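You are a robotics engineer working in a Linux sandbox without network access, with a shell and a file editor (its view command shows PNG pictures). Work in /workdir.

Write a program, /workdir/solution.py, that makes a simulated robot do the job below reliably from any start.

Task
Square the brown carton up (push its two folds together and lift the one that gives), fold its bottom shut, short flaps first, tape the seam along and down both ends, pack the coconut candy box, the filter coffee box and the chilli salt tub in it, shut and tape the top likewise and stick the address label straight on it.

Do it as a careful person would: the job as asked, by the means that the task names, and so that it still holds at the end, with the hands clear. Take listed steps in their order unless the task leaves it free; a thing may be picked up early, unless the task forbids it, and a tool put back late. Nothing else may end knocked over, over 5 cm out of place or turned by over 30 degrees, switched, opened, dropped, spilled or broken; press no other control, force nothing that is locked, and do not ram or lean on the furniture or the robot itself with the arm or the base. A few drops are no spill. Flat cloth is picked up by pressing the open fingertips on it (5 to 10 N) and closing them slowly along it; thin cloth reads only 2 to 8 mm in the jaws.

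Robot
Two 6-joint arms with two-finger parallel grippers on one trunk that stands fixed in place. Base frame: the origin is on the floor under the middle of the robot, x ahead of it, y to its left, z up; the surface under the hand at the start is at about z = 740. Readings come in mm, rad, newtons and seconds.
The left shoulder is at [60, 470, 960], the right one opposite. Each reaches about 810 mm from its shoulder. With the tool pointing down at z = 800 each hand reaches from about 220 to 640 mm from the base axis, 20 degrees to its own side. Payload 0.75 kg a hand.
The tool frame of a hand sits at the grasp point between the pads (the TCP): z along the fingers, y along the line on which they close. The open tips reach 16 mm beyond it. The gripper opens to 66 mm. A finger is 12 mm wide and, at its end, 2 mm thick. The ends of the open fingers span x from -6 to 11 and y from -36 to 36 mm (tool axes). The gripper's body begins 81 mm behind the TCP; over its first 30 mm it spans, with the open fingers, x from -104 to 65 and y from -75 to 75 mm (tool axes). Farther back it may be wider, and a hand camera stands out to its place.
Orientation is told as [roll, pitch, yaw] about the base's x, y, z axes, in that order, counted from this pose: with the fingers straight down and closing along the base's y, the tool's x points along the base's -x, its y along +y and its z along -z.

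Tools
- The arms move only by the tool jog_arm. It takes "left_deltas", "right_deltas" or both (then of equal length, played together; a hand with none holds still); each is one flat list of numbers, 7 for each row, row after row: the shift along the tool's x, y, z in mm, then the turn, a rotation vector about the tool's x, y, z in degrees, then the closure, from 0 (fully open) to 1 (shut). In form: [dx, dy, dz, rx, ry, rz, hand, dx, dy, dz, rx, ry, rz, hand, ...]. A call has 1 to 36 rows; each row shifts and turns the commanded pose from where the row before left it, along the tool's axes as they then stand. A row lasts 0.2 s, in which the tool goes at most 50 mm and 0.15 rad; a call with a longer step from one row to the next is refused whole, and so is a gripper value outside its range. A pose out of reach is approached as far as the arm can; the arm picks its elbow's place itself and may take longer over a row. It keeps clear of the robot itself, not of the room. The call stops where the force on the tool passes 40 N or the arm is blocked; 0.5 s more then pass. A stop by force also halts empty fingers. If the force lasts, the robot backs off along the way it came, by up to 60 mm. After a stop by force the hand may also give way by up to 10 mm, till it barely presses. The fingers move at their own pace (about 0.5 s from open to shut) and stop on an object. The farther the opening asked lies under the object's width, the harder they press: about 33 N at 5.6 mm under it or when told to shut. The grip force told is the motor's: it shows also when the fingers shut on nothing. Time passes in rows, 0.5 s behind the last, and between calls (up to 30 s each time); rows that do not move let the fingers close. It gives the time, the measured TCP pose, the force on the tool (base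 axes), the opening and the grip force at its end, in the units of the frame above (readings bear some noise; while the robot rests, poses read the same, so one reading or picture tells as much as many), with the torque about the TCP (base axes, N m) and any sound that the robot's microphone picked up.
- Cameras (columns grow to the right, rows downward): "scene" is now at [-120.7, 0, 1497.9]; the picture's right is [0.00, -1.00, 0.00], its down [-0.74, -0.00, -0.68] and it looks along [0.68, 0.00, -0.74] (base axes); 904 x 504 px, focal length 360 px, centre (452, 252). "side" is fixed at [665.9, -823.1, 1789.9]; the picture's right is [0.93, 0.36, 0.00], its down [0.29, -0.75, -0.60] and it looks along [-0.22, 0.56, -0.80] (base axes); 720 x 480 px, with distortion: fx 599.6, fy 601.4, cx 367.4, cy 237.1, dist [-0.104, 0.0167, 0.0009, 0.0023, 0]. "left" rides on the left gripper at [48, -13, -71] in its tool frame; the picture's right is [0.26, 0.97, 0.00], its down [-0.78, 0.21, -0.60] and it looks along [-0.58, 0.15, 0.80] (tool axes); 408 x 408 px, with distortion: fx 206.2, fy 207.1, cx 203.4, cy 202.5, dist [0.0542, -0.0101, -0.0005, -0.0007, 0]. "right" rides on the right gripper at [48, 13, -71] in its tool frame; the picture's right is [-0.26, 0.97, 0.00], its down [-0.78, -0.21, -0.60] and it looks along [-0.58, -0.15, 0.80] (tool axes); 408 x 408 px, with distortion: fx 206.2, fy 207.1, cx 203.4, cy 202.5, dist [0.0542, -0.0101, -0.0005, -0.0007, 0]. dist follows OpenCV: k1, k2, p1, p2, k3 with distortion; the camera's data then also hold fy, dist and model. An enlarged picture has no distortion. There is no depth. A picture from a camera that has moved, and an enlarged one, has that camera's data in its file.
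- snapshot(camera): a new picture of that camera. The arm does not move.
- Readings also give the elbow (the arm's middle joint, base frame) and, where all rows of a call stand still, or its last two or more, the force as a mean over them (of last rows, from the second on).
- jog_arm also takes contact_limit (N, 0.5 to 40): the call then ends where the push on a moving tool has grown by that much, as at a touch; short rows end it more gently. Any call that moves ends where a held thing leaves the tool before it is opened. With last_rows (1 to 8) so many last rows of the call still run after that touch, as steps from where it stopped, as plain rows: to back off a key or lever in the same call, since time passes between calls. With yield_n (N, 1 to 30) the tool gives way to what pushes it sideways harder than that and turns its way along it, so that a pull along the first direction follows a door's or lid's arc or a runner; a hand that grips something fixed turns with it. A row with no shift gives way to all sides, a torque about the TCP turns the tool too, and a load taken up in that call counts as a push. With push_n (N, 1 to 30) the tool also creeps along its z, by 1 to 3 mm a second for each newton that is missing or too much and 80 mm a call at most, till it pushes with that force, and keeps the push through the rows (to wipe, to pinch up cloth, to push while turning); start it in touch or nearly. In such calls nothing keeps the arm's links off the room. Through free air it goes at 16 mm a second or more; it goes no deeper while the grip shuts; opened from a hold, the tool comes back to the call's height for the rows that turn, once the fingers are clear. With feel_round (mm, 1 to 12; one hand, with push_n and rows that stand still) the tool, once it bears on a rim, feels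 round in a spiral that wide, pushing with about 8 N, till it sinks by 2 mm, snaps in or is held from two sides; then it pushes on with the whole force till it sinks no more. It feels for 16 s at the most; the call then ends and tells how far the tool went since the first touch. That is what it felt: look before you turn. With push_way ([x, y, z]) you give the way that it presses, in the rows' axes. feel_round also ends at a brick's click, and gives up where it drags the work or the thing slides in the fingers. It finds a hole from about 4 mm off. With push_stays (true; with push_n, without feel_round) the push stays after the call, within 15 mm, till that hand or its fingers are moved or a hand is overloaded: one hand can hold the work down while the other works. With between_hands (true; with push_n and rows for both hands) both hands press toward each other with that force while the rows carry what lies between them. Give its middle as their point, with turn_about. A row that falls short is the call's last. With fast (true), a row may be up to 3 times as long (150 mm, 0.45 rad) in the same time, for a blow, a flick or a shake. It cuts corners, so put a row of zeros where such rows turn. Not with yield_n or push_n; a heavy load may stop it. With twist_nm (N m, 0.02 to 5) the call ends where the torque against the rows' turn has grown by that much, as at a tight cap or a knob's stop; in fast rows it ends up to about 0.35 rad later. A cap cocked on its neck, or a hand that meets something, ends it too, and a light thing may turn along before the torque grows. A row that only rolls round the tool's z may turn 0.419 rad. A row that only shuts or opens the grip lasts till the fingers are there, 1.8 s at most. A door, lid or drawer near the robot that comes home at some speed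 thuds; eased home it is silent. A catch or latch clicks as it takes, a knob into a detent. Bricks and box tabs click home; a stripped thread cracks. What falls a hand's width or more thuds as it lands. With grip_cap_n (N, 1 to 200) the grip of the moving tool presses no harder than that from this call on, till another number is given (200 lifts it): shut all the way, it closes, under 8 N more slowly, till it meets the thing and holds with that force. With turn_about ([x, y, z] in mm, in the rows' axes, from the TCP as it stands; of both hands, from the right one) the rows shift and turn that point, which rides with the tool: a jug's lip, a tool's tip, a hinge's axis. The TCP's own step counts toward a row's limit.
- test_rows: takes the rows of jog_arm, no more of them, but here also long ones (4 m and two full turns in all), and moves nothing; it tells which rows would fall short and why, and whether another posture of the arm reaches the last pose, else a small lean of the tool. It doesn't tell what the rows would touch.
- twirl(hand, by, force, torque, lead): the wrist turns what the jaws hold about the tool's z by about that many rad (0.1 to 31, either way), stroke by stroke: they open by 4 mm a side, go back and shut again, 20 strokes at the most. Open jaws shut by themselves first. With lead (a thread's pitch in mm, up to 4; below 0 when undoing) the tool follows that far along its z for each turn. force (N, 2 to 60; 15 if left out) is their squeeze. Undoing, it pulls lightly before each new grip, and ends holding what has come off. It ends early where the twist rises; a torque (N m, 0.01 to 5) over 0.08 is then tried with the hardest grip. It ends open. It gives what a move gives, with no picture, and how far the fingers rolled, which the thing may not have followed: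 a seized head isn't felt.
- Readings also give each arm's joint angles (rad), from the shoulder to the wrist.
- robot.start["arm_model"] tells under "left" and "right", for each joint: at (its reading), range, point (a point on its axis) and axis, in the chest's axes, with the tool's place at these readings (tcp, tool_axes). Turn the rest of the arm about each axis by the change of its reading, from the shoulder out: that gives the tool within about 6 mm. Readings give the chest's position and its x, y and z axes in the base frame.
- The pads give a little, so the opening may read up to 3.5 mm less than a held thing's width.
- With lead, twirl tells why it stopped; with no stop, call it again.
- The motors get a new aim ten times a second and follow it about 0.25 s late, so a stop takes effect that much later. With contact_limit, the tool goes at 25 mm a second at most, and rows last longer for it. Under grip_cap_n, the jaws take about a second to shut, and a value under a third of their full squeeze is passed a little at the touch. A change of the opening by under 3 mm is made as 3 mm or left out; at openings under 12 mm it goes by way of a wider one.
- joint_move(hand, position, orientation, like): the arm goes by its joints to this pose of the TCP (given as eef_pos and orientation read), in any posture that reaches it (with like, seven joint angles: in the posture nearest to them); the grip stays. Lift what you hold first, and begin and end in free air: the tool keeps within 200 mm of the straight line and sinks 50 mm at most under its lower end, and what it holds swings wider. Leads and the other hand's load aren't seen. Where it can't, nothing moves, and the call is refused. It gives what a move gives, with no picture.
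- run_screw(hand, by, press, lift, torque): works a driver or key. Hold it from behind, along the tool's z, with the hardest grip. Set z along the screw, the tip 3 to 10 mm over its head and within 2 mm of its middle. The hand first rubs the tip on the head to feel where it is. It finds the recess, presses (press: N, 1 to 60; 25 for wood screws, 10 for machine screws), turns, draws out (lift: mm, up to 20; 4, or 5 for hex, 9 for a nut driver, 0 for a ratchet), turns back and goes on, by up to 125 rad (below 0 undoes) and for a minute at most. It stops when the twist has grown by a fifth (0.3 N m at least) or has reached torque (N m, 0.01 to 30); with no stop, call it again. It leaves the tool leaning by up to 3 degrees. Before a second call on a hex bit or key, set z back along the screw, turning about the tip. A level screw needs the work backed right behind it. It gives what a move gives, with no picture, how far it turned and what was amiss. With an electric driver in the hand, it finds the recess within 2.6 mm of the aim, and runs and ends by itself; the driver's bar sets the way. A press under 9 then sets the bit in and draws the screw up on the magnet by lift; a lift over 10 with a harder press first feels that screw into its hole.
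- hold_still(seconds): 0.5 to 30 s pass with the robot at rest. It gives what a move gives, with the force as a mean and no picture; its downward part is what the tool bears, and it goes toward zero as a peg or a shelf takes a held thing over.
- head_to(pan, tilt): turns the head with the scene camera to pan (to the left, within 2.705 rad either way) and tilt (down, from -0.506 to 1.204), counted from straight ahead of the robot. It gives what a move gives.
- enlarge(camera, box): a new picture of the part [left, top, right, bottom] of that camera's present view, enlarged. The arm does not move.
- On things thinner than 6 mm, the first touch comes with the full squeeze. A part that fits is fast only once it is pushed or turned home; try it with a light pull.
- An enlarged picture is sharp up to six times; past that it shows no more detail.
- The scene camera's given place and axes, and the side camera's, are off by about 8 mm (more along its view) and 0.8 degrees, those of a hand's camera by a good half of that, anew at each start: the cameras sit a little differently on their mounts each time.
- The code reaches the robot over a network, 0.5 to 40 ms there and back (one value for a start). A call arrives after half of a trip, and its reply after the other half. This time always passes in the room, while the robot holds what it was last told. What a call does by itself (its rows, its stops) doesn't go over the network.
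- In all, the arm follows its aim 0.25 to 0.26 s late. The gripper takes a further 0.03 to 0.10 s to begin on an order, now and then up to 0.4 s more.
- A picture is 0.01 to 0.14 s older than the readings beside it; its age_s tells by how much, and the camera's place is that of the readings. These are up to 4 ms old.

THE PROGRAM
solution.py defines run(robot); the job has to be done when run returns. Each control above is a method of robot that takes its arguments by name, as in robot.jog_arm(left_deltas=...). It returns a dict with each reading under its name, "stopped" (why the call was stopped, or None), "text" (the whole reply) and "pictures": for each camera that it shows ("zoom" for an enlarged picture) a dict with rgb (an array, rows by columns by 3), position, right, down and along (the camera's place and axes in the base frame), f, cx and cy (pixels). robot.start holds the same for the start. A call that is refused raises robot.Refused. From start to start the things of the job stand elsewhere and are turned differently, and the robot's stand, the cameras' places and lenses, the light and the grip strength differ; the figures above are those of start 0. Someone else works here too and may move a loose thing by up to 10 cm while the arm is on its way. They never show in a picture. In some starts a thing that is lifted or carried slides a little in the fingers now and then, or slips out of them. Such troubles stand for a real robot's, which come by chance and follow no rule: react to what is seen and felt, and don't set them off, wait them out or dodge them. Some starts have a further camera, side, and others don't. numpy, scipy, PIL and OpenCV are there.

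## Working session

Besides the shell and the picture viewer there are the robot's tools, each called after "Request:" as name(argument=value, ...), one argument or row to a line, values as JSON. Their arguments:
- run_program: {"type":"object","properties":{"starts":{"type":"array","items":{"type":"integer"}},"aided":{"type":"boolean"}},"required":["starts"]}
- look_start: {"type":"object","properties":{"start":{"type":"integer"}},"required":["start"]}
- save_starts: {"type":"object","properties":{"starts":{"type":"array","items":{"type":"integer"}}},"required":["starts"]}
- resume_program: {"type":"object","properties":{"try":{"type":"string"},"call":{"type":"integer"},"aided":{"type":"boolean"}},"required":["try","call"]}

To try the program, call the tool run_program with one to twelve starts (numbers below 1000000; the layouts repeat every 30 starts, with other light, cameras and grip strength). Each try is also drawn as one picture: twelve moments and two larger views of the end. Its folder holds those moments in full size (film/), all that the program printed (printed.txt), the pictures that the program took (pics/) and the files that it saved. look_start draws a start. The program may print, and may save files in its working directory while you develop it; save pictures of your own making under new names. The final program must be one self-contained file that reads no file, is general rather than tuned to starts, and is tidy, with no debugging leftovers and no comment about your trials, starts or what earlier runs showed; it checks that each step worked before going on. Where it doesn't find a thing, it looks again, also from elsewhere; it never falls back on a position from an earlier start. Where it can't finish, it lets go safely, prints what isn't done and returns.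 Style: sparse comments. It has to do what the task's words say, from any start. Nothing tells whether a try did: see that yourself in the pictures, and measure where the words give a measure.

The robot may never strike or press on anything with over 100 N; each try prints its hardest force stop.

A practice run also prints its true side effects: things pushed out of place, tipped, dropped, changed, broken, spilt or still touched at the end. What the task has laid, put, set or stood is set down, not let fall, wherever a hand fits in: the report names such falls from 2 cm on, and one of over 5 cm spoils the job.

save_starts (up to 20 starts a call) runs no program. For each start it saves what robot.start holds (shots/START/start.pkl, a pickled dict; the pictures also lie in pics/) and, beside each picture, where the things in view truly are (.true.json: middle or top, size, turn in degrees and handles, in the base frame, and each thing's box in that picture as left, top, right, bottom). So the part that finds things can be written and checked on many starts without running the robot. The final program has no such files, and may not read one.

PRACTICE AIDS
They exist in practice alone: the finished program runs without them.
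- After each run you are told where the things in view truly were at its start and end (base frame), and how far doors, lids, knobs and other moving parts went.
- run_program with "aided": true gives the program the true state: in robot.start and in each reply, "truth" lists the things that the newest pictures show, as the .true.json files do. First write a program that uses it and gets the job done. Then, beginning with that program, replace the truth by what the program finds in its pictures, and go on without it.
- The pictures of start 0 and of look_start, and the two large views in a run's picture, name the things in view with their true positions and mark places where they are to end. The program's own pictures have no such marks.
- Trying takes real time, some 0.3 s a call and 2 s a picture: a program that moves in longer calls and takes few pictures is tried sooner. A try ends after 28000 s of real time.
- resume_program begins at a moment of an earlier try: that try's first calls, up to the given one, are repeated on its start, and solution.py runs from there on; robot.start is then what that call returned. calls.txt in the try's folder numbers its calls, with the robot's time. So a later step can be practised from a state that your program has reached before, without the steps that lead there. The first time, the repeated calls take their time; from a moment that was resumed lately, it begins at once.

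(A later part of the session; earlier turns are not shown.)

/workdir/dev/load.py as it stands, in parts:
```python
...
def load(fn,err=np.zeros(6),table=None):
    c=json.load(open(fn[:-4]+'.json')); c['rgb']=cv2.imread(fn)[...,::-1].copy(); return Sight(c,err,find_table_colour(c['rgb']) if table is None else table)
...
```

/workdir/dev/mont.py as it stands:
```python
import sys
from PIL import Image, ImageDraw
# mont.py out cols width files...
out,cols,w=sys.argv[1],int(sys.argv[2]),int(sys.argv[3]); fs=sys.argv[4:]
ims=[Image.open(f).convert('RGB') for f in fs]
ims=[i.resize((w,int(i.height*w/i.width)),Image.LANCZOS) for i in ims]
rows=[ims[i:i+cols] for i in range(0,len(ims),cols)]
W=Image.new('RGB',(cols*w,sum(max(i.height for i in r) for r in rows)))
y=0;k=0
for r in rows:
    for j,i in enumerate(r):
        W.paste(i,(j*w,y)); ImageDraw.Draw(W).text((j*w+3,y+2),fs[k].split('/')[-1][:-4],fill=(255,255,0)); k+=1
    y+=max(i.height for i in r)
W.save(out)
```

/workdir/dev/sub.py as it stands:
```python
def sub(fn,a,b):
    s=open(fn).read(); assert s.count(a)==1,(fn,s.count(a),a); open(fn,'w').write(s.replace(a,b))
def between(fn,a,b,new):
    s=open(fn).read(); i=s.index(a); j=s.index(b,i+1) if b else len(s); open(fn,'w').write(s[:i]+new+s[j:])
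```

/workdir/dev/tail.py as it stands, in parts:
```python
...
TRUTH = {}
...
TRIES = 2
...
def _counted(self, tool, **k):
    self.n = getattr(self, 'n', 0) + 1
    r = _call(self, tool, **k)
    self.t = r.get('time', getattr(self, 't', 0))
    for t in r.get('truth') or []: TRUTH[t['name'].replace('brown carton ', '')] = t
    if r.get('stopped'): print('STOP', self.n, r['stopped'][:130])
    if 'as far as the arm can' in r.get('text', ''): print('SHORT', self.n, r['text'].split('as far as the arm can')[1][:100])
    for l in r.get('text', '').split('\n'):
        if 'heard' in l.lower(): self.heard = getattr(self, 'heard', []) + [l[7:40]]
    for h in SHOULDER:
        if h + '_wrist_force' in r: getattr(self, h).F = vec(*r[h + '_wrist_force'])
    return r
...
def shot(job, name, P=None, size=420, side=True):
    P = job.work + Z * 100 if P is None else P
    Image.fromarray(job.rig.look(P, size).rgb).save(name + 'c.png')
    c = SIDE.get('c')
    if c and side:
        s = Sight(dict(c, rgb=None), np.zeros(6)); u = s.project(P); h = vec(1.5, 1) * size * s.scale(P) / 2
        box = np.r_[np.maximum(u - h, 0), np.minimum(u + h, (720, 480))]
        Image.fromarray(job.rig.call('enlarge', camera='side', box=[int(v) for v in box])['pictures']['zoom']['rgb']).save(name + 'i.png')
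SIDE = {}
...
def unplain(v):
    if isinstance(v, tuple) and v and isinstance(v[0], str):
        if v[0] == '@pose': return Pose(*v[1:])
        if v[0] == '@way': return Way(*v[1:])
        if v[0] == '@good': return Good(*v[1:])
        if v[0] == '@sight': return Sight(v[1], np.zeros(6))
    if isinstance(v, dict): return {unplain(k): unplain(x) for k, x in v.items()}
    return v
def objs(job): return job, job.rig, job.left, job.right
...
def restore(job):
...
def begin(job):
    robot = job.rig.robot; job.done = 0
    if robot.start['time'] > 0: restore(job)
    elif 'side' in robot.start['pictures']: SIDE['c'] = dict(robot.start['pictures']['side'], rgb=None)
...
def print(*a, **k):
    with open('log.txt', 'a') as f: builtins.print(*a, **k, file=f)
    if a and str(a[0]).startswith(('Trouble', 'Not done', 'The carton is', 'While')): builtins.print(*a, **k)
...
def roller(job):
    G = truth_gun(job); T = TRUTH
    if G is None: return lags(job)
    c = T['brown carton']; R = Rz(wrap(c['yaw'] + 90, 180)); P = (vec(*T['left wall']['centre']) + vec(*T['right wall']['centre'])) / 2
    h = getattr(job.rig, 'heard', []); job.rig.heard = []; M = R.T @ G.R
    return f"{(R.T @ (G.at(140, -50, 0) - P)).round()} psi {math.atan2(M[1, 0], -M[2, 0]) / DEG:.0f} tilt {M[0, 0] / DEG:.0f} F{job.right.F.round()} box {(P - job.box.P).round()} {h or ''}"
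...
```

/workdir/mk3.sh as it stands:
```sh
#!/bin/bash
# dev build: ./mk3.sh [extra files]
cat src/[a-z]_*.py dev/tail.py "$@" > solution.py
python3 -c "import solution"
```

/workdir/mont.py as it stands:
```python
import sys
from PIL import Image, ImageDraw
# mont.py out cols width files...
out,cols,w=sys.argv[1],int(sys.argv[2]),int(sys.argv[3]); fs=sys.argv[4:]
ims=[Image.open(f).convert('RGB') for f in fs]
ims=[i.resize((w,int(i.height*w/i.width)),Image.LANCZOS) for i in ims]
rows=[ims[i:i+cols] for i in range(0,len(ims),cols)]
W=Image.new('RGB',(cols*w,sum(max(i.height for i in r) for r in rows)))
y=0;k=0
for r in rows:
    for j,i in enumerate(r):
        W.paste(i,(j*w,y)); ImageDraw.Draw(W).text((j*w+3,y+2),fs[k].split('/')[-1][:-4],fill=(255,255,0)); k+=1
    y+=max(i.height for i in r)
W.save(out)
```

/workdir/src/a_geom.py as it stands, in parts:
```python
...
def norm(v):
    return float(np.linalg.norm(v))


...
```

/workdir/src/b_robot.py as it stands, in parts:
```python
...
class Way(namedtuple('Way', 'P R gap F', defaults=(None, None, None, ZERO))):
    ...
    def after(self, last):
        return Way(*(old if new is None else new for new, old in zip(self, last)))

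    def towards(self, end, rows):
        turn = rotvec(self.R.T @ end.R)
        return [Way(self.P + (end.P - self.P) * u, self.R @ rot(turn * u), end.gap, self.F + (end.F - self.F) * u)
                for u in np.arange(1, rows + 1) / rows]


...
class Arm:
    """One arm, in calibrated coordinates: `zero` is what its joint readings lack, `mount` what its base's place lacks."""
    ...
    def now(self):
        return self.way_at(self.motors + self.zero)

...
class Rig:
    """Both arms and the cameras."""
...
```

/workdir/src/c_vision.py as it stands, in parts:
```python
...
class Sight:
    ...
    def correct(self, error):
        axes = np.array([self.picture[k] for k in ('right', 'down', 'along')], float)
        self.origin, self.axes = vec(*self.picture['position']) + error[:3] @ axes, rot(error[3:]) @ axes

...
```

```bash
cd /workdir && for s in 18 19; do echo "== $s"; sed -n '/MARK shut/,$p' runs/076_start$s/log.txt | cut -c1-200 | sed -e 's/np.float[0-9]*//g' -e 's/(the readings.*//' | grep -v '^While\|^Not done' | head -26; done; ls runs/076_start27/*.png runs/076_start19/*.png; cat runs/076_start24/log.txt | cut -c1-200
```

```text
== 18
MARK shut 208 t 263
held gun [-22 3 -4] 0.95 [-89.4 -36.7 216.8] | true roller in tool [-82.5 -31 216.8] turn [-0.1 -21.4 1.1]
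held gun [17.5 6 -7.8] 0.96 [61.7 -36.8 225.7] | true roller in tool [66.9 -31.3 229.2] turn [0.1 17.6 -0.8]
[0.01, 0.02, 0.01, 0.01, 0.02, 0.01, 0.02]
[0.01, 0.04, 0.67, 0.65, 0.65, 0.65, 0.66]
[-25 -273 5] psi 24 tilt 4 F[-6 4 -9] box [4 10 0] ['rip, rip', 'snap', 'rip, rip', 'rip, rip, rip', 'rip', 'snap']
laid l [4 -1 -10] F[5 0 3] w0 r [3 -2 3] F[3 2 3] w22 [471 -435 771]
back [0.4018 1.829 0] -0.25
box [375.5 -208 5.8] 0.98 0.97 | true [372 -208 871] 5.0 tilt 90 wall 89.7 bot [90, 90, 90, 95] top [0, 0, 1, 0]
[0.72, 0.69, 0.7, 0.7, 0.68, 0.68, 0.66, 0.65, 0.66, 0.65, 0.65, 0.64, 0.65, 0.64, 0.65, 0.64, 0.66]
[0.03, 0.01, 0.02, 0.04]
[0.47, 0.4, 0.37, 0.02]
Trouble taping the bottom: the tape does not cover the seam and both ends.
  FAILED call 263 t 362 l [0 -1 -1] F[1 -1 4] w66 r [0 -1 1] F[2 1 4] w66 | true [372 -208 871] 5.0 tilt 90 wall 89.7 bot [90, 90, 90, 95] top [0, 0, 1, 0] []
box [374.5 -208 5.8] 0.97 0.98 | true [372 -208 871] 5.0 tilt 90 wall 89.7 bot [90, 90, 90, 95] top [0, 0, 1, 0]
held gun [-24 3 -4.8] 0.96 [-97.5 -36.6 213.7] | true roller in tool [-94.2 -32.4 211.4] turn [0.7 -23.8 -1.8]
held gun [17.8 5.2 -7.9] 0.96 [62.3 -36.8 224.7] | true roller in tool [68.5 -32.1 227.3] turn [0.7 17.6 1.9]
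[0.67, 0.67, 0.67, 0.66, 0.66, 0.66, 0.65]
[25 132 5] psi 26 tilt 6 F[-7 5 -10] box [36 -386 0] ['rip', 'snap']
STOP 310 stopped in row 21 (right hand): the force on the tool passed its limit at 51 N 
Trouble taping the bottom: stopped in row 21 (right hand): the force on the tool passed its limit at 51 N 
  FAILED call 310 t 451 l [5 -1 -9] F[2 1 4] w0 r [0 0 0] F[-1 -1 0] w22 | true [420 -612 871] 12.0 tilt 90 wall 89.7 bot [90, 90, 90, 95] top [4, 0, -3, 0] ['put_gun_back:1373', 'go:274', 'play:380']
STOP 315 stopped in row 22 (right hand): the force on the tool passed its limit at 46 N 
STOP 317 stopped in row 22 (right hand): the force on the tool passed its limit at 44 N 
STOP 319 stopped in row 22 (right hand): the force on the tool passed its limit at 48 N 
== 19
MARK shut 207 t 264
held gun [-14 12 -6.1] 0.94 [-63.4 -37 235.3] | true roller in tool [-65.9 -31.1 230] turn [-0.2 -14.1 -1.9]
held gun [15.5 15.4 -10.8] 0.96 [53.5 -37 237] | true roller in tool [52.8 -29.7 235.2] turn [-0.5 15.4 1.1]
[0.03, 0.03, 0.02, 0.03, 0.01, 0.01, 0.01]
[0.45, 0.45, 0.45, 0.45, 0.46, 0.45, 0.47]
[-17 -271 14] psi 25 tilt 3 F[-5 4 -9] box [6 8 0] ['rip, rip', 'snap', 'rip, rip, rip', 'rip, rip, rip', 'rip', 'snap']
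laid l [6 -1 -10] F[5 -1 3] w0 r [1 -1 2] F[0 0 2] w22 [426 -511 771]
back [-1.966 1.905 0] -0.5
box [373 -205.5 0.3] 0.99 1.0 | true [375 -206 871] 0.0 tilt 90 wall 90.3 bot [90, 90, 90, 96] top [0, 0, 1, 0]
[0.54, 0.5, 0.5, 0.49, 0.46, 0.45, 0.46, 0.44, 0.44, 0.44, 0.45, 0.45, 0.48, 0.47, 0.46, 0.45, 0.49]
[0.35, 0.35, 0.32, 0.27]
[0.49, 0.03, 0.02, 0.02]
Trouble taping the bottom: the tape does not cover the seam and both ends.
  FAILED call 262 t 363 l [0 0 -1] F[2 0 4] w66 r [-1 1 1] F[2 1 4] w66 | true [375 -206 871] 0.0 tilt 90 wall 90.3 bot [90, 90, 90, 96] top [0, 0, 1, 0] []
box [372.5 -204.5 -0.2] 0.97 1.0 | true [375 -206 871] 0.0 tilt 90 wall 90.3 bot [90, 90, 90, 96] top [0, 0, 1, 0]
held gun [-14 9.8 -6.4] 0.94 [-63.2 -37 233.2] | true roller in tool [-66.9 -31.3 229.7] turn [-0.1 -14.3 -2]
held gun [9 13.5 -9.2] 0.96 [28.1 -37.1 241] | true roller in tool [30.5 -32.1 238] turn [0.2 9.2 4.2]
held gun [24 17.6 -11.3] 0.91 [87.4 -36.9 227] | true roller in tool [90 -29.2 223.4] turn [-0.9 25.1 0.8]
[0.47, 0.48, 0.47, 0.46, 0.46, 0.47, 0.48]
STOP 308 stopped in row 4 (right hand): the held thing left the tool; the commanded pose is now the measured one
[98 -214 -3] psi 29 tilt 34 F[-2 1 -3] box [12 8 0] ['rip, rip, rip', 'rip, rip, rip, rip', 'rip, snap', 'thud, thud']
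laid l [6 -2 -11] F[6 -1 2] w0 r [7 0 6] F[1 0 4] w0 [257 -532 767]
Trouble taping the bottom: the tape gun is not seen.
  FAILED call 329 t 467 l [5 -1 -12] F[4 -1 1] w0 r [5 -2 6] F[1 0 -5] w50 | true [385 -196 871] 6.0 tilt 90 wall 90.3 bot [90, 90, 90, 96] top [0, 0, 1, 0] ['put_gun_back:1380', 'search:870', 'search
runs/076_start19/fail263c.png
runs/076_start19/fail263i.png
runs/076_start19/fail330c.png
runs/076_start19/fail330i.png
runs/076_start19/film.png
runs/076_start27/fail268c.png
runs/076_start27/fail268i.png
runs/076_start27/fail332c.png
runs/076_start27/fail332i.png
runs/076_start27/film.png
Trouble finding the things: the fingertips are not seen.
  FAILED call 42 t 49 l [0 0 -8] F[1 0 -1] w66 r [1 1 -11] F[0 1 -1] w66 | true [437 -171 746] 1.0 tilt 0 wall 2.0 bot [0, 0, 0, 0] top [0, 0, 0, -99] ['calibrate:828']
```

```bash
cd /workdir && python3 mont.py v/a.png 2 700 runs/076_start27/fail267c.png runs/076_start27/fail331c.png $(ls runs/076_start19/fail*c.png)
```

```text
Traceback (most recent call last):
  File "/workdir/mont.py", line 5, in <module>
    ims=[Image.open(f).convert('RGB') for f in fs]
         ~~~~~~~~~~^^^
FileNotFoundError: [Errno 2] No such file or directory: 'runs/076_start27/fail267c.png'
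```

View /workdir/v/a.png

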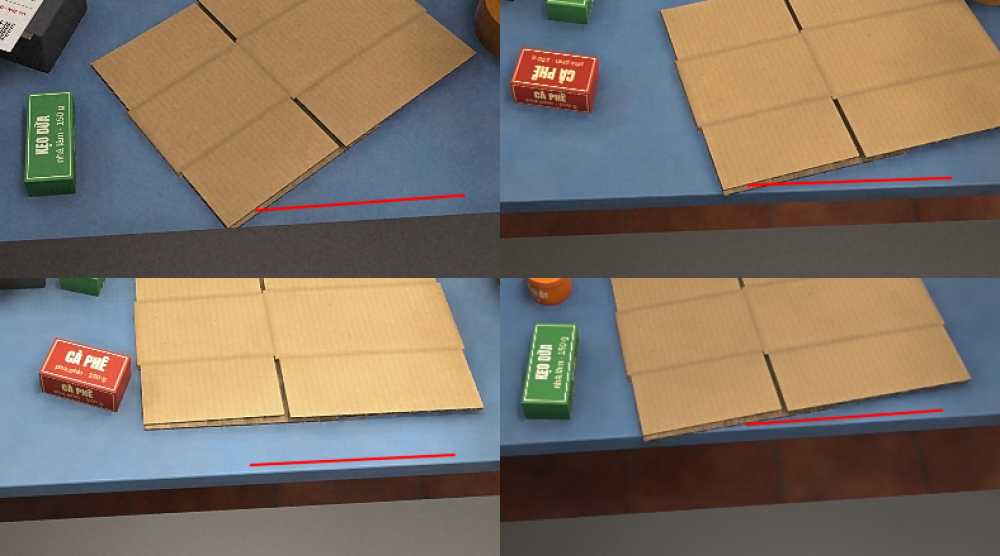

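```bash
cd /workdir && python3 mont.py v/a.png 2 600 runs/076_start27/fail268[ci].png runs/076_start19/fail263[ci].png
```

```text
(no output)
```

View /workdir/v/a.png

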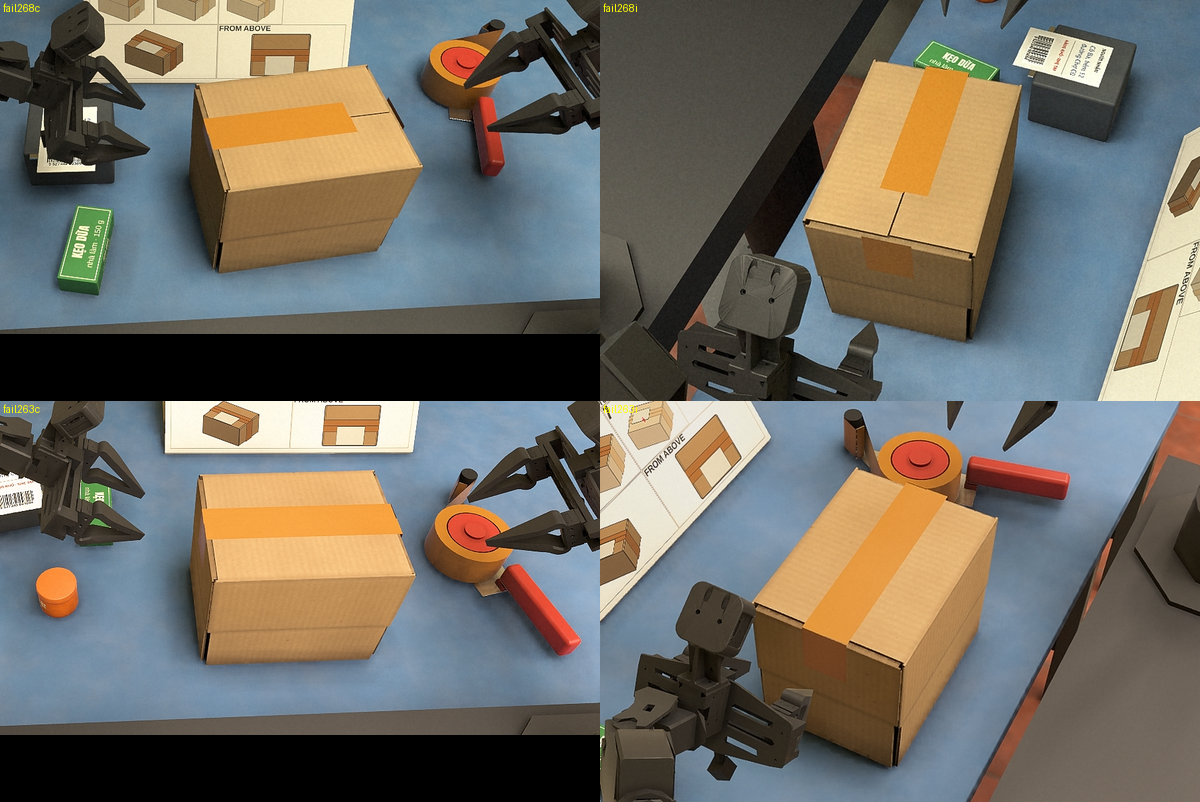

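```bash
cd /workdir && cat > dev/x4.py <<'EOF'
LAST = 5; TRIES = 1
_both = Rig.both
JOB = {}
_run_tape = run_tape
def run_tape(job, press):
    JOB['j'] = job
    try: _run_tape(job, press)
    finally: JOB.clear()
def both(self, *pairs, **o):
    if not JOB: return _both(self, *pairs, **o)
    job = JOB['j']; r = job.right
    for pair in pairs:
        n = max(1, round(norm(pair[1].P - r.goal.P) / 55))
        for w in r.goal.towards(pair[1].after(r.goal), n):
            _both(self, (pair[0], w), **o)
            print('aim', ((w.P - job.box.P) @ job.box.R)[1:].round(), 'ff', (w.F @ job.box.R)[1:].round(), 'lag', ((r.now.P - w.P) @ job.box.R).round(), f'w{r.gap:.0f}', roller(job))
Rig.both = both
EOF
sed -i "s/\[l\[7:40\]\]/[l[7:70]]/" dev/tail.py && sed -i 's/P = job.work + Z \* 100 if P is None else P/P = vec(380, -220, 840) if P is None else P/' dev/tail.py && ./mk3.sh dev/x4.py
```

```text
(no output)
```

Request:
resume_program(
  try="076_start27",
  call=208,
  aided=true,
)

```text
start 27: the program crashed; ended at 267 s after 0 calls; force stops 0; side effects: parcel back bottom is still touched; parcel front bottom is still touched; picture: runs/077_start27/film.png
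truly, at the start (base frame, mm): brown carton middle [351.0, -158.0, 742.0], turned -84.0 degrees; coconut candy box middle [317.0, 57.0, 757.0], turned -12.0 degrees; brown carton inside top [307.0, -163.0, 823.0], turned -84.0 degrees; filter coffee box middle [333.0, 348.0, 760.0], turned -7.0 degrees; chilli salt tub middle [297.0, 253.0, 763.0], turned -5.0 degrees; address label middle [457.0, 79.0, 815.0], turned -91.0 degrees; brown carton left wall middle [348.0, -128.0, 748.0], turned to 2.0 degrees (shut 90.0, open 0.0); brown carton back wall middle [368.0, -317.0, 751.0], turned to 178.0 degrees (shut 90.0, open 0.0); brown carton front top flap middle [442.0, -148.0, 742.0], turned to 0.0 degrees (shut 90.0, open 0.0); brown carton left top flap middle [435.0, -119.0, 748.0], turned to 0.0 degrees (shut 90.0, open 0.0); brown carton left bottom flap middle [261.0, -138.0, 748.0], turned to 0.0 degrees (shut 90.0, open 0.0); brown carton front bottom flap middle [260.0, -168.0, 742.0], turned to 0.0 degrees (shut 90.0, open 0.0); brown carton back top flap middle [459.0, -307.0, 751.0], turned to 0.0 degrees (shut 90.0, open 0.0); brown carton back bottom flap middle [278.0, -327.0, 751.0], turned to 0.0 degrees (shut 90.0, open 0.0); brown carton right wall middle [372.0, -347.0, 745.0], turned to 2.0 degrees (shut 90.0, open 0.0); brown carton right top flap middle [459.0, -337.0, 745.0], turned to -0.0 degrees (shut 90.0, open 0.0)
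truly, at the end (base frame, mm): brown carton middle [287.0, -221.0, 871.0], turned -88.0 degrees; coconut candy box middle [317.0, 57.0, 757.0], turned -12.0 degrees; brown carton inside top [369.0, -218.0, 916.0], turned -88.0 degrees; filter coffee box middle [333.0, 348.0, 760.0], turned -7.0 degrees; chilli salt tub middle [297.0, 253.0, 763.0], turned -5.0 degrees; address label middle [457.0, 79.0, 815.0], turned -91.0 degrees; brown carton left bottom flap middle [365.0, -149.0, 918.0], turned to 90.0 degrees (shut 90.0, open 0.0); brown carton left wall middle [365.0, -108.0, 871.0], turned to 88.8 degrees (shut 90.0, open 0.0); brown carton back bottom flap middle [410.0, -220.0, 922.0], turned to 90.3 degrees (shut 90.0, open 0.0); brown carton front bottom flap middle [328.0, -220.0, 922.0], turned to 90.3 degrees (shut 90.0, open 0.0); brown carton right bottom flap middle [372.0, -291.0, 915.0], turned to 94.7 degrees (shut 90.0, open 0.0); brown carton back wall middle [451.0, -218.0, 871.0], turned to 91.2 degrees (shut 90.0, open 0.0); brown carton right wall middle [373.0, -331.0, 871.0], turned to 88.8 degrees (shut 90.0, open 0.0); brown carton left top flap middle [365.0, -108.0, 784.0], turned to 0.0 degrees (shut 90.0, open 0.0); brown carton back top flap middle [449.0, -218.0, 780.0], turned to 1.9 degrees (shut 90.0, open 0.0); brown carton front top flap middle [287.0, -221.0, 780.0], turned to -0.6 degrees (shut 90.0, open 0.0)
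truly, parts that move: brown carton left wall turns from 90 (shut) to 0 (open) degrees: 2 at the start, 2 to 135 on the way, 88.8 at the end; brown carton back wall turns from 90 (shut) to 0 (open) degrees: 178 at the start, 45 to 178 on the way, 91.2 at the end; brown carton front top flap turns from 90 (shut) to 0 (open) degrees: 0 at the start, -2 to 0.9 on the way, -0.6 at the end; brown carton left top flap turns from 90 (shut) to 0 (open) degrees: 0 at the start, 0 to 0 on the way, 0 at the end; brown carton left bottom flap turns from 90 (shut) to 0 (open) degrees: 0 at the start, 0 to 106.6 on the way, 90 at the end; brown carton front bottom flap turns from 90 (shut) to 0 (open) degrees: 0 at the start, 0 to 90.3 on the way, 90.3 at the end; brown carton back top flap turns from 90 (shut) to 0 (open) degrees: 0 at the start, -0.2 to 3.3 on the way, 1.9 at the end; brown carton back bottom flap turns from 90 (shut) to 0 (open) degrees: 0 at the start, 0 to 90.5 on the way, 90.3 at the end
Traceback (most recent call last):
  File "solution.py", line 1811, in run
    job = Job(Rig(robot))
              ~~~^^^^^^^
  File "solution.py", line 334, in __init__
    self.left, self.right = self.arms = [Arm(self, side, robot.start) for side in ('left', 'right')]
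                                         ~~~^^^^^^^^^^^^^^^^^^^^^^^^^
  File "solution.py", line 195, in __init__
    self.table_colour = find_table_colour(reply['pictures'][side]['rgb'])
                                          ~~~~~~~~~~~~~~~~~^^^^^^
KeyError: 'left'
```

Request:
resume_program(
  try="076_start18",
  call=208,
  aided=true,
)

```text
start 18: the program crashed; ended at 261 s after 0 calls; force stops 0; side effects: parcel back bottom is still touched; parcel front bottom is still touched; picture: runs/078_start18/film.png
truly, at the start (base frame, mm): brown carton middle [450.0, -20.0, 742.0], turned -90.0 degrees; coconut candy box middle [326.0, 271.0, 757.0], turned -58.0 degrees; brown carton inside top [405.0, -20.0, 823.0], turned -90.0 degrees; filter coffee box middle [436.0, 320.0, 760.0], turned 79.0 degrees; chilli salt tub middle [445.0, 226.0, 763.0], turned -90.0 degrees; address label middle [555.0, 260.0, 815.0], turned -90.0 degrees; brown carton left bottom flap middle [363.0, 10.0, 748.0], turned to 0.0 degrees (shut 90.0, open 0.0); brown carton front bottom flap middle [359.0, -20.0, 742.0], turned to 0.0 degrees (shut 90.0, open 0.0); brown carton left wall middle [450.0, 10.0, 748.0], turned to 2.0 degrees (shut 90.0, open 0.0); brown carton back bottom flap middle [359.0, -180.0, 751.0], turned to 0.0 degrees (shut 90.0, open 0.0); label feeder middle [581.0, 260.0, 777.0], turned -90.0 degrees; brown carton back wall middle [450.0, -180.0, 751.0], turned to 178.0 degrees (shut 90.0, open 0.0); brown carton right bottom flap middle [363.0, -210.0, 745.0], turned to -0.0 degrees (shut 90.0, open 0.0); brown carton left top flap middle [537.0, 10.0, 748.0], turned to 0.0 degrees (shut 90.0, open 0.0); brown carton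 front top flap middle [541.0, -20.0, 742.0], turned to 0.0 degrees (shut 90.0, open 0.0); brown carton right wall middle [450.0, -210.0, 745.0], turned to 2.0 degrees (shut 90.0, open 0.0)
truly, at the end (base frame, mm): brown carton middle [282.0, -216.0, 871.0], turned -90.0 degrees; coconut candy box middle [326.0, 271.0, 757.0], turned -58.0 degrees; brown carton inside top [364.0, -217.0, 916.0], turned -90.0 degrees; filter coffee box middle [436.0, 320.0, 760.0], turned 79.0 degrees; chilli salt tub middle [445.0, 226.0, 763.0], turned -90.0 degrees; address label middle [555.0, 260.0, 815.0], turned -90.0 degrees; brown carton left bottom flap middle [364.0, -146.0, 918.0], turned to 90.0 degrees (shut 90.0, open 0.0); brown carton left wall middle [365.0, -105.0, 871.0], turned to 89.6 degrees (shut 90.0, open 0.0); brown carton back bottom flap middle [405.0, -218.0, 922.0], turned to 90.3 degrees (shut 90.0, open 0.0); brown carton front bottom flap middle [323.0, -217.0, 922.0], turned to 90.3 degrees (shut 90.0, open 0.0); brown carton right bottom flap middle [364.0, -289.0, 915.0], turned to 94.3 degrees (shut 90.0, open 0.0); brown carton back wall middle [446.0, -218.0, 871.0], turned to 90.4 degrees (shut 90.0, open 0.0); brown carton right wall middle [364.0, -329.0, 871.0], turned to 89.6 degrees (shut 90.0, open 0.0); brown carton left top flap middle [365.0, -105.0, 784.0], turned to -0.0 degrees (shut 90.0, open 0.0); brown carton back top flap middle [445.0, -218.0, 780.0], turned to 1.0 degrees (shut 90.0, open 0.0); brown carton front top flap middle [282.0, -216.0, 780.0], turned to -0.2 degrees (shut 90.0, open 0.0)
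truly, parts that move: brown carton left bottom flap turns from 90 (shut) to 0 (open) degrees: 0 at the start, 0 to 107.1 on the way, 90 at the end; brown carton front bottom flap turns from 90 (shut) to 0 (open) degrees: 0 at the start, 0 to 90.3 on the way, 90.3 at the end; brown carton left wall turns from 90 (shut) to 0 (open) degrees: 2 at the start, 2 to 135 on the way, 89.6 at the end; brown carton back bottom flap turns from 90 (shut) to 0 (open) degrees: 0 at the start, 0 to 90.6 on the way, 90.3 at the end; brown carton back wall turns from 90 (shut) to 0 (open) degrees: 178 at the start, 45 to 178 on the way, 90.4 at the end; brown carton right bottom flap turns from 90 (shut) to 0 (open) degrees: -0 at the start, -0 to 157.1 on the way, 94.3 at the end; brown carton left top flap turns from 90 (shut) to 0 (open) degrees: 0 at the start, 0 to 0 on the way, -0 at the end; brown carton front top flap turns from 90 (shut) to 0 (open) degrees: 0 at the start, -0.4 to 2 on the way, -0.2 at the end
Traceback (most recent call last):
  File "solution.py", line 1811, in run
    job = Job(Rig(robot))
              ~~~^^^^^^^
  File "solution.py", line 334, in __init__
    self.left, self.right = self.arms = [Arm(self, side, robot.start) for side in ('left', 'right')]
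                                         ~~~^^^^^^^^^^^^^^^^^^^^^^^^^
  File "solution.py", line 195, in __init__
    self.table_colour = find_table_colour(reply['pictures'][side]['rgb'])
                                          ~~~~~~~~~~~~~~~~~^^^^^^
KeyError: 'left'
```

```bash
cd /workdir && cat >> dev/tail.py <<'EOF'
_arm_init = Arm.__init__
def _init(self, rig, side, reply):
    _arm_init(self, rig, side, reply if side in reply['pictures'] else dict(reply, pictures={side: {'rgb': np.random.randint(0, 255, (9, 9, 3))}}))
Arm.__init__ = _init
EOF
./mk3.sh dev/x4.py
```

```text
(no output)
```

Request:
resume_program(
  try="076_start27",
  call=208,
  aided=true,
)

```text
start 27: the program crashed; ended at 267 s after 0 calls; force stops 0; side effects: parcel back bottom is still touched; parcel front bottom is still touched; picture: runs/079_start27/film.png
truly, at the start (base frame, mm): brown carton middle [351.0, -158.0, 742.0], turned -84.0 degrees; coconut candy box middle [317.0, 57.0, 757.0], turned -12.0 degrees; brown carton inside top [307.0, -163.0, 823.0], turned -84.0 degrees; filter coffee box middle [333.0, 348.0, 760.0], turned -7.0 degrees; chilli salt tub middle [297.0, 253.0, 763.0], turned -5.0 degrees; address label middle [457.0, 79.0, 815.0], turned -91.0 degrees; brown carton left wall middle [348.0, -128.0, 748.0], turned to 2.0 degrees (shut 90.0, open 0.0); brown carton back wall middle [368.0, -317.0, 751.0], turned to 178.0 degrees (shut 90.0, open 0.0); brown carton front top flap middle [442.0, -148.0, 742.0], turned to 0.0 degrees (shut 90.0, open 0.0); brown carton left top flap middle [435.0, -119.0, 748.0], turned to 0.0 degrees (shut 90.0, open 0.0); brown carton left bottom flap middle [261.0, -138.0, 748.0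], turned to 0.0 degrees (shut 90.0, open 0.0); brown carton front bottom flap middle [260.0, -168.0, 742.0], turned to 0.0 degrees (shut 90.0, open 0.0); brown carton back top flap middle [459.0, -307.0, 751.0], turned to 0.0 degrees (shut 90.0, open 0.0); brown carton back bottom flap middle [278.0, -327.0, 751.0], turned to 0.0 degrees (shut 90.0, open 0.0); brown carton right wall middle [372.0, -347.0, 745.0], turned to 2.0 degrees (shut 90.0, open 0.0); brown carton right top flap middle [459.0, -337.0, 745.0], turned to -0.0 degrees (shut 90.0, open 0.0)
truly, at the end (base frame, mm): brown carton middle [287.0, -221.0, 871.0], turned -88.0 degrees; coconut candy box middle [317.0, 57.0, 757.0], turned -12.0 degrees; brown carton inside top [369.0, -218.0, 916.0], turned -88.0 degrees; filter coffee box middle [333.0, 348.0, 760.0], turned -7.0 degrees; chilli salt tub middle [297.0, 253.0, 763.0], turned -5.0 degrees; address label middle [457.0, 79.0, 815.0], turned -91.0 degrees; brown carton left bottom flap middle [365.0, -149.0, 918.0], turned to 90.0 degrees (shut 90.0, open 0.0); brown carton left wall middle [365.0, -108.0, 871.0], turned to 88.8 degrees (shut 90.0, open 0.0); brown carton back bottom flap middle [410.0, -220.0, 922.0], turned to 90.3 degrees (shut 90.0, open 0.0); brown carton front bottom flap middle [328.0, -220.0, 922.0], turned to 90.3 degrees (shut 90.0, open 0.0); brown carton right bottom flap middle [372.0, -291.0, 915.0], turned to 94.7 degrees (shut 90.0, open 0.0); brown carton back wall middle [451.0, -218.0, 871.0], turned to 91.2 degrees (shut 90.0, open 0.0); brown carton right wall middle [373.0, -331.0, 871.0], turned to 88.8 degrees (shut 90.0, open 0.0); brown carton left top flap middle [365.0, -108.0, 784.0], turned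 to 0.0 degrees (shut 90.0, open 0.0); brown carton back top flap middle [449.0, -218.0, 780.0], turned to 1.9 degrees (shut 90.0, open 0.0); brown carton front top flap middle [287.0, -221.0, 780.0], turned to -0.6 degrees (shut 90.0, open 0.0)
truly, parts that move: brown carton left wall turns from 90 (shut) to 0 (open) degrees: 2 at the start, 2 to 88.8 on the way, 88.8 at the end; brown carton back wall turns from 90 (shut) to 0 (open) degrees: 178 at the start, 91.2 to 178 on the way, 91.2 at the end; brown carton front top flap turns from 90 (shut) to 0 (open) degrees: 0 at the start, -0.6 to 0 on the way, -0.6 at the end; brown carton left top flap turns from 90 (shut) to 0 (open) degrees: 0 at the start, 0 to 0 on the way, 0 at the end; brown carton left bottom flap turns from 90 (shut) to 0 (open) degrees: 0 at the start, 0 to 90 on the way, 90 at the end; brown carton front bottom flap turns from 90 (shut) to 0 (open) degrees: 0 at the start, 0 to 90.3 on the way, 90.3 at the end; brown carton back top flap turns from 90 (shut) to 0 (open) degrees: 0 at the start, 0 to 1.9 on the way, 1.9 at the end; brown carton back bottom flap turns from 90 (shut) to 0 (open) degrees: 0 at the start, 0 to 90.3 on the way, 90.3 at the end
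NOT RESTORED
```

```bash
cd /workdir; cat runs/079_start27/log.txt | sed -e 's/np.float[0-9]*//g' | cut -c1-200
```

```text
cat: runs/079_start27/log.txt: No such file or directory
```

```bash
cd /workdir && cat > /tmp/p.py <<'EOF'
import sys; sys.path.insert(0,'dev')
from sub import *
between('dev/tail.py','def restore(','def begin(','''def restore(job):
    import os
    t = job.rig.robot.start['time']; key = np.r_[job.left.motors, job.right.motors]; found = []
    for fn in sorted(glob.glob('../*_' + os.getcwd().split('_')[-1] + '/state2.pkl'), reverse=True)[:12]:
        with open(fn, 'rb') as f:
            while True:
                try: t1, k1, st, T, S = pickle.load(f)
                except EOFError: break
                found.append((abs(t1 - t) / (300 + t * 2) + np.abs(k1 - key).max(), fn, t1, st, T, S))
    d, fn, t1, st, T, S = min(found, key=lambda o: o[0])
    print('RESTORED', fn, round(d, 3), t1, t)
    if d > .12: raise SystemExit('NOT RESTORED')
    for o, d in zip(objs(job), st): o.__dict__.update({k: v for k, v in unplain(d).items() if k not in ('motors', 'told', 'gap', 'n')})
    TRUTH.update(T); SIDE.update(S); job.rig.wide.correct(job.rig.camera_error)
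    job.rig.n = [s['n'] for s in st if 'n' in s][0]
''')
EOF
python3 /tmp/p.py; ./mk3.sh dev/x4.py; ls runs/079_start27 runs/076_start27; tail -3 runs/076_start27/calls.txt | cut -c1-150; sed -n 208p runs/076_start27/calls.txt | cut -c1-150
```

```text
runs/076_start27:
calls.txt
fail268c.png
fail268i.png
fail332c.png
fail332i.png
film
film.png
log.txt
pics
printed.txt
solution.py
state2.pkl

runs/079_start27:
calls.txt
film
film.png
printed.txt
solution.py
336 487.3 s joint_move
337 489.4 s jog_arm
338 490.6 s joint_move
208 267.9 s hold_still
```

Request:
resume_program(
  try="076_start27",
  call=208,
  aided=true,
)

```text
start 27: the program ran to its end; ended at 390 s after 99 calls; force stops 0; side effects: none; picture: runs/080_start27/film.png
truly, at the start (base frame, mm): brown carton middle [351.0, -158.0, 742.0], turned -84.0 degrees; coconut candy box middle [317.0, 57.0, 757.0], turned -12.0 degrees; brown carton inside top [307.0, -163.0, 823.0], turned -84.0 degrees; filter coffee box middle [333.0, 348.0, 760.0], turned -7.0 degrees; chilli salt tub middle [297.0, 253.0, 763.0], turned -5.0 degrees; address label middle [457.0, 79.0, 815.0], turned -91.0 degrees; brown carton left wall middle [348.0, -128.0, 748.0], turned to 2.0 degrees (shut 90.0, open 0.0); brown carton back wall middle [368.0, -317.0, 751.0], turned to 178.0 degrees (shut 90.0, open 0.0); brown carton front top flap middle [442.0, -148.0, 742.0], turned to 0.0 degrees (shut 90.0, open 0.0); brown carton left top flap middle [435.0, -119.0, 748.0], turned to 0.0 degrees (shut 90.0, open 0.0); brown carton left bottom flap middle [261.0, -138.0, 748.0], turned to 0.0 degrees (shut 90.0, open 0.0); brown carton front bottom flap middle [260.0, -168.0, 742.0], turned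 to 0.0 degrees (shut 90.0, open 0.0); brown carton back top flap middle [459.0, -307.0, 751.0], turned to 0.0 degrees (shut 90.0, open 0.0); brown carton back bottom flap middle [278.0, -327.0, 751.0], turned to 0.0 degrees (shut 90.0, open 0.0); brown carton right wall middle [372.0, -347.0, 745.0], turned to 2.0 degrees (shut 90.0, open 0.0); brown carton right top flap middle [459.0, -337.0, 745.0], turned to -0.0 degrees (shut 90.0, open 0.0)
truly, at the end (base frame, mm): brown carton middle [286.0, -250.0, 871.0], turned -91.0 degrees; coconut candy box middle [317.0, 57.0, 757.0], turned -12.0 degrees; brown carton inside top [368.0, -252.0, 916.0], turned -91.0 degrees; filter coffee box middle [333.0, 348.0, 760.0], turned -7.0 degrees; chilli salt tub middle [297.0, 253.0, 763.0], turned -5.0 degrees; address label middle [457.0, 79.0, 815.0], turned -91.0 degrees; brown carton front bottom flap middle [327.0, -251.0, 922.0], turned to 90.3 degrees (shut 90.0, open 0.0); brown carton right bottom flap middle [367.0, -325.0, 915.0], turned to 94.7 degrees (shut 90.0, open 0.0); brown carton back bottom flap middle [409.0, -256.0, 922.0], turned to 90.3 degrees (shut 90.0, open 0.0); brown carton left bottom flap middle [368.0, -182.0, 918.0], turned to 90.0 degrees (shut 90.0, open 0.0); brown carton right wall middle [365.0, -365.0, 871.0], turned to 88.8 degrees (shut 90.0, open 0.0); brown carton back wall middle [449.0, -257.0, 871.0], turned to 91.2 degrees (shut 90.0, open 0.0); brown carton left wall middle [370.0, -142.0, 871.0], turned to 88.8 degrees (shut 90.0, open 0.0); brown carton right top flap middle [365.0, -365.0, 784.0], turned to -0.0 degrees (shut 90.0, open 0.0); brown carton front top flap middle [286.0, -250.0, 780.0], turned to -0.4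 degrees (shut 90.0, open 0.0)
truly, parts that move: brown carton left wall turns from 90 (shut) to 0 (open) degrees: 2 at the start, 2 to 88.8 on the way, 88.8 at the end; brown carton back wall turns from 90 (shut) to 0 (open) degrees: 178 at the start, 91.2 to 178 on the way, 91.2 at the end; brown carton front top flap turns from 90 (shut) to 0 (open) degrees: 0 at the start, -11 to 0.6 on the way, -0.4 at the end; brown carton left top flap turns from 90 (shut) to 0 (open) degrees: 0 at the start, 0 to 0 on the way, 0 at the end; brown carton left bottom flap turns from 90 (shut) to 0 (open) degrees: 0 at the start, 0 to 90.1 on the way, 90 at the end; brown carton front bottom flap turns from 90 (shut) to 0 (open) degrees: 0 at the start, 0 to 90.3 on the way, 90.3 at the end; brown carton back top flap turns from 90 (shut) to 0 (open) degrees: 0 at the start, 0 to 1.9 on the way, 1.6 at the end; brown carton back bottom flap turns from 90 (shut) to 0 (open) degrees: 0 at the start, 0 to 90.3 on the way, 90.3 at the end
Trouble taping the bottom: the tape does not cover the seam and both ends.
Not done: taping the bottom, turning the carton upright, packing the goods, folding the top shut, taping the top, sticking the label on.
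```

```bash
cd /workdir; cat runs/080_start27/log.txt | sed -e 's/np.float[0-9]*//g' | cut -c1-200
```

```text
RESTORED ../076_start27/state2.pkl 0.012 267.9 267.5
held gun [-29 0 -8.1] 0.93 [-117.2 -36.4 202.2] | true roller in tool [-123 -36.2 200.3] turn [0.7 -29.3 -2.4]
held gun [20.2 7.1 -9.4] 0.93 [70.9 -36.8 223.2] | true roller in tool [67.2 -36.5 227.4] turn [-0.4 20.5 -2.1]
[0.02, 0.01, 0.01, 0.01, 0.01, 0.01, 0.02]
[0.01, 0.66, 0.65, 0.65, 0.66, 0.65, 0.65]
aim [126 -12] ff [0 0] lag [1 2 -1] w22 [11 134 -17] psi 4 tilt 1 F[9 16 3] box [2 -2 0] ['rip, rip', 'snap']
aim [126 -12] ff [-12 0] lag [5 -32 -1] w23 [13 125 -20] psi 6 tilt 0 F[4 15 -2] box [2 -3 0] 
aim [126 58] ff [-12 0] lag [8 -34 -5] w23 [19 126 49] psi 11 tilt 1 F[0 8 -10] box [2 -3 0] 
aim [131 62] ff [0 0] lag [4 -1 -1] w22 [14 141 56] psi 13 tilt 1 F[10 12 6] box [2 -3 0] 
aim [126 78] ff [0 0] lag [2 3 -1] w22 [10 139 74] psi 21 tilt 1 F[7 10 4] box [2 -3 0] 
aim [107 76] ff [0 0] lag [2 1 0] w22 [10 118 73] psi 26 tilt 1 F[8 8 2] box [2 -3 0] 
aim [107 66] ff [0 -16] lag [-17 -7 -18] w22 [-5 126 51] psi 28 tilt -1 F[2 4 1] box [2 -3 0] ['rip']
aim [50 66] ff [0 -16] lag [-26 7 -24] w23 [-11 126 50] psi 32 tilt -2 F[7 15 0] box [0 -36 0] 
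aim [-6 66] ff [0 -16] lag [-10 -2 -9] w23 [9 60 66] psi 34 tilt 0 F[3 4 9] box [0 -36 0] ['rip']
aim [-62 66] ff [0 -16] lag [-10 -5 -10] w23 [12 0 66] psi 35 tilt 0 F[4 4 9] box [0 -36 0] ['rip']
aim [-119 66] ff [0 -16] lag [-11 -1 -11] w23 [12 -53 66] psi 37 tilt -0 F[-5 3 1] box [0 -36 0] ['rip']
aim [-133 66] ff [0 -8] lag [-7 -4 -8] w22 [11 -76 66] psi 37 tilt -1 F[-2 3 -3] box [0 -36 0] ['rip']
aim [-144 62] ff [0 0] lag [0 3 3] w22 [12 -95 66] psi 47 tilt -2 F[2 0 0] box [0 -36 0] 
aim [-138 42] ff [0 0] lag [5 8 14] w22 [14 -82 65] psi 69 tilt -2 F[2 -1 4] box [0 -36 0] 
aim [-126 42] ff [0 0] lag [6 5 14] w22 [14 -71 66] psi 69 tilt -2 F[4 -7 0] box [0 -36 0] 
aim [-126 42] ff [12 0] lag [-12 28 20] w22 [-4 -52 67] psi 69 tilt -6 F[4 -5 -4] box [0 -36 0] 
aim [-126 55] ff [12 0] lag [-16 28 18] w22 [-8 -54 73] psi 68 tilt -6 F[-1 0 -9] box [0 -36 0] 
aim [-126 -12] ff [12 0] lag [-12 41 47] w24 [-2 -30 65] psi 80 tilt -5 F[-1 -4 14] box [0 -36 0] ['rip']
aim [-126 -12] ff [5 0] lag [11 43 43] w28 [12 -7 66] psi 61 tilt -0 F[-3 -2 10] box [10 -37 0] ['rip']
aim [-136 -12] ff [0 0] lag [14 30 33] w32 [11 -21 66] psi 61 tilt 0 F[-5 6 8] box [16 -37 -1] ['rip']
[12 -214 0] psi 27 tilt -2 F[-4 5 -9] box [1 -36 0] ['rip, snap']
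laid l [5 -2 -9] F[5 -2 3] w0 r [3 0 1] F[3 -2 3] w22 [568 -533 771]
back [12.53 -2.802 0] 0.0
box [367 -255 -3.5] 0.99 0.96 | true [368 -254 871] -1.0 tilt 90 wall 88.8 bot [90, 90, 90, 95] top [2, 0, 0, 0]
[0.74, 0.72, 0.71, 0.69, 0.68, 0.69, 0.69, 0.68, 0.67, 0.66, 0.65, 0.65, 0.65, 0.66, 0.65, 0.67, 0.65]
[0.48, 0.02, 0.01, 0.02]
[0.0, 0.01, 0.03, 0.03]
Trouble taping the bottom: the tape does not cover the seam and both ends.
  FAILED call 300 t 382 l [-2 0 -3] F[0 -1 3] w66 r [0 1 -1] F[2 0 3] w66 | true [368 -254 871] -1.0 tilt 90 wall 88.8 bot [90, 90, 90, 95] top [2, 0, 0, 0] []
Not done: taping the bottom, turning the carton upright, packing the goods, folding the top shut, taping the top, sticking the label on.
```

```bash
cd /workdir && ls runs/080_start27/film runs/080_start27/pics | head -60 | tr '\n' ' '
```

```text
runs/080_start27/film: 00_266s.png 01_289s.png 02_319s.png 03_324s.png 04_328s.png 05_332s.png 06_337s.png 07_341s.png 08_345s.png 09_351s.png 10_366s.png 11_390s.png  runs/080_start27/pics: 243_zoom.json 243_zoom.png 248_zoom.json 248_zoom.png 254_zoom.json 254_zoom.png 255_scene.json 255_scene.png 258_zoom.json 258_zoom.png 259_scene.json 259_scene.png 260_zoom.json 260_zoom.png 264_zoom.json 264_zoom.png 275_scene.json 275_scene.png 277_scene.json 277_scene.png 279_scene.json 279_scene.png 281_scene.json 281_scene.png 283_scene.json 283_scene.png 285_scene.json 285_scene.png 287_scene.json 287_scene.png 289_scene.json 289_scene.png 291_scene.json 291_scene.png 293_scene.json 293_scene.png 295_scene.json 295_scene.png 297_scene.json 297_scene.png 299_scene.json 299_scene.png 301_scene.json 301_scene.png 303_scene.json 
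```

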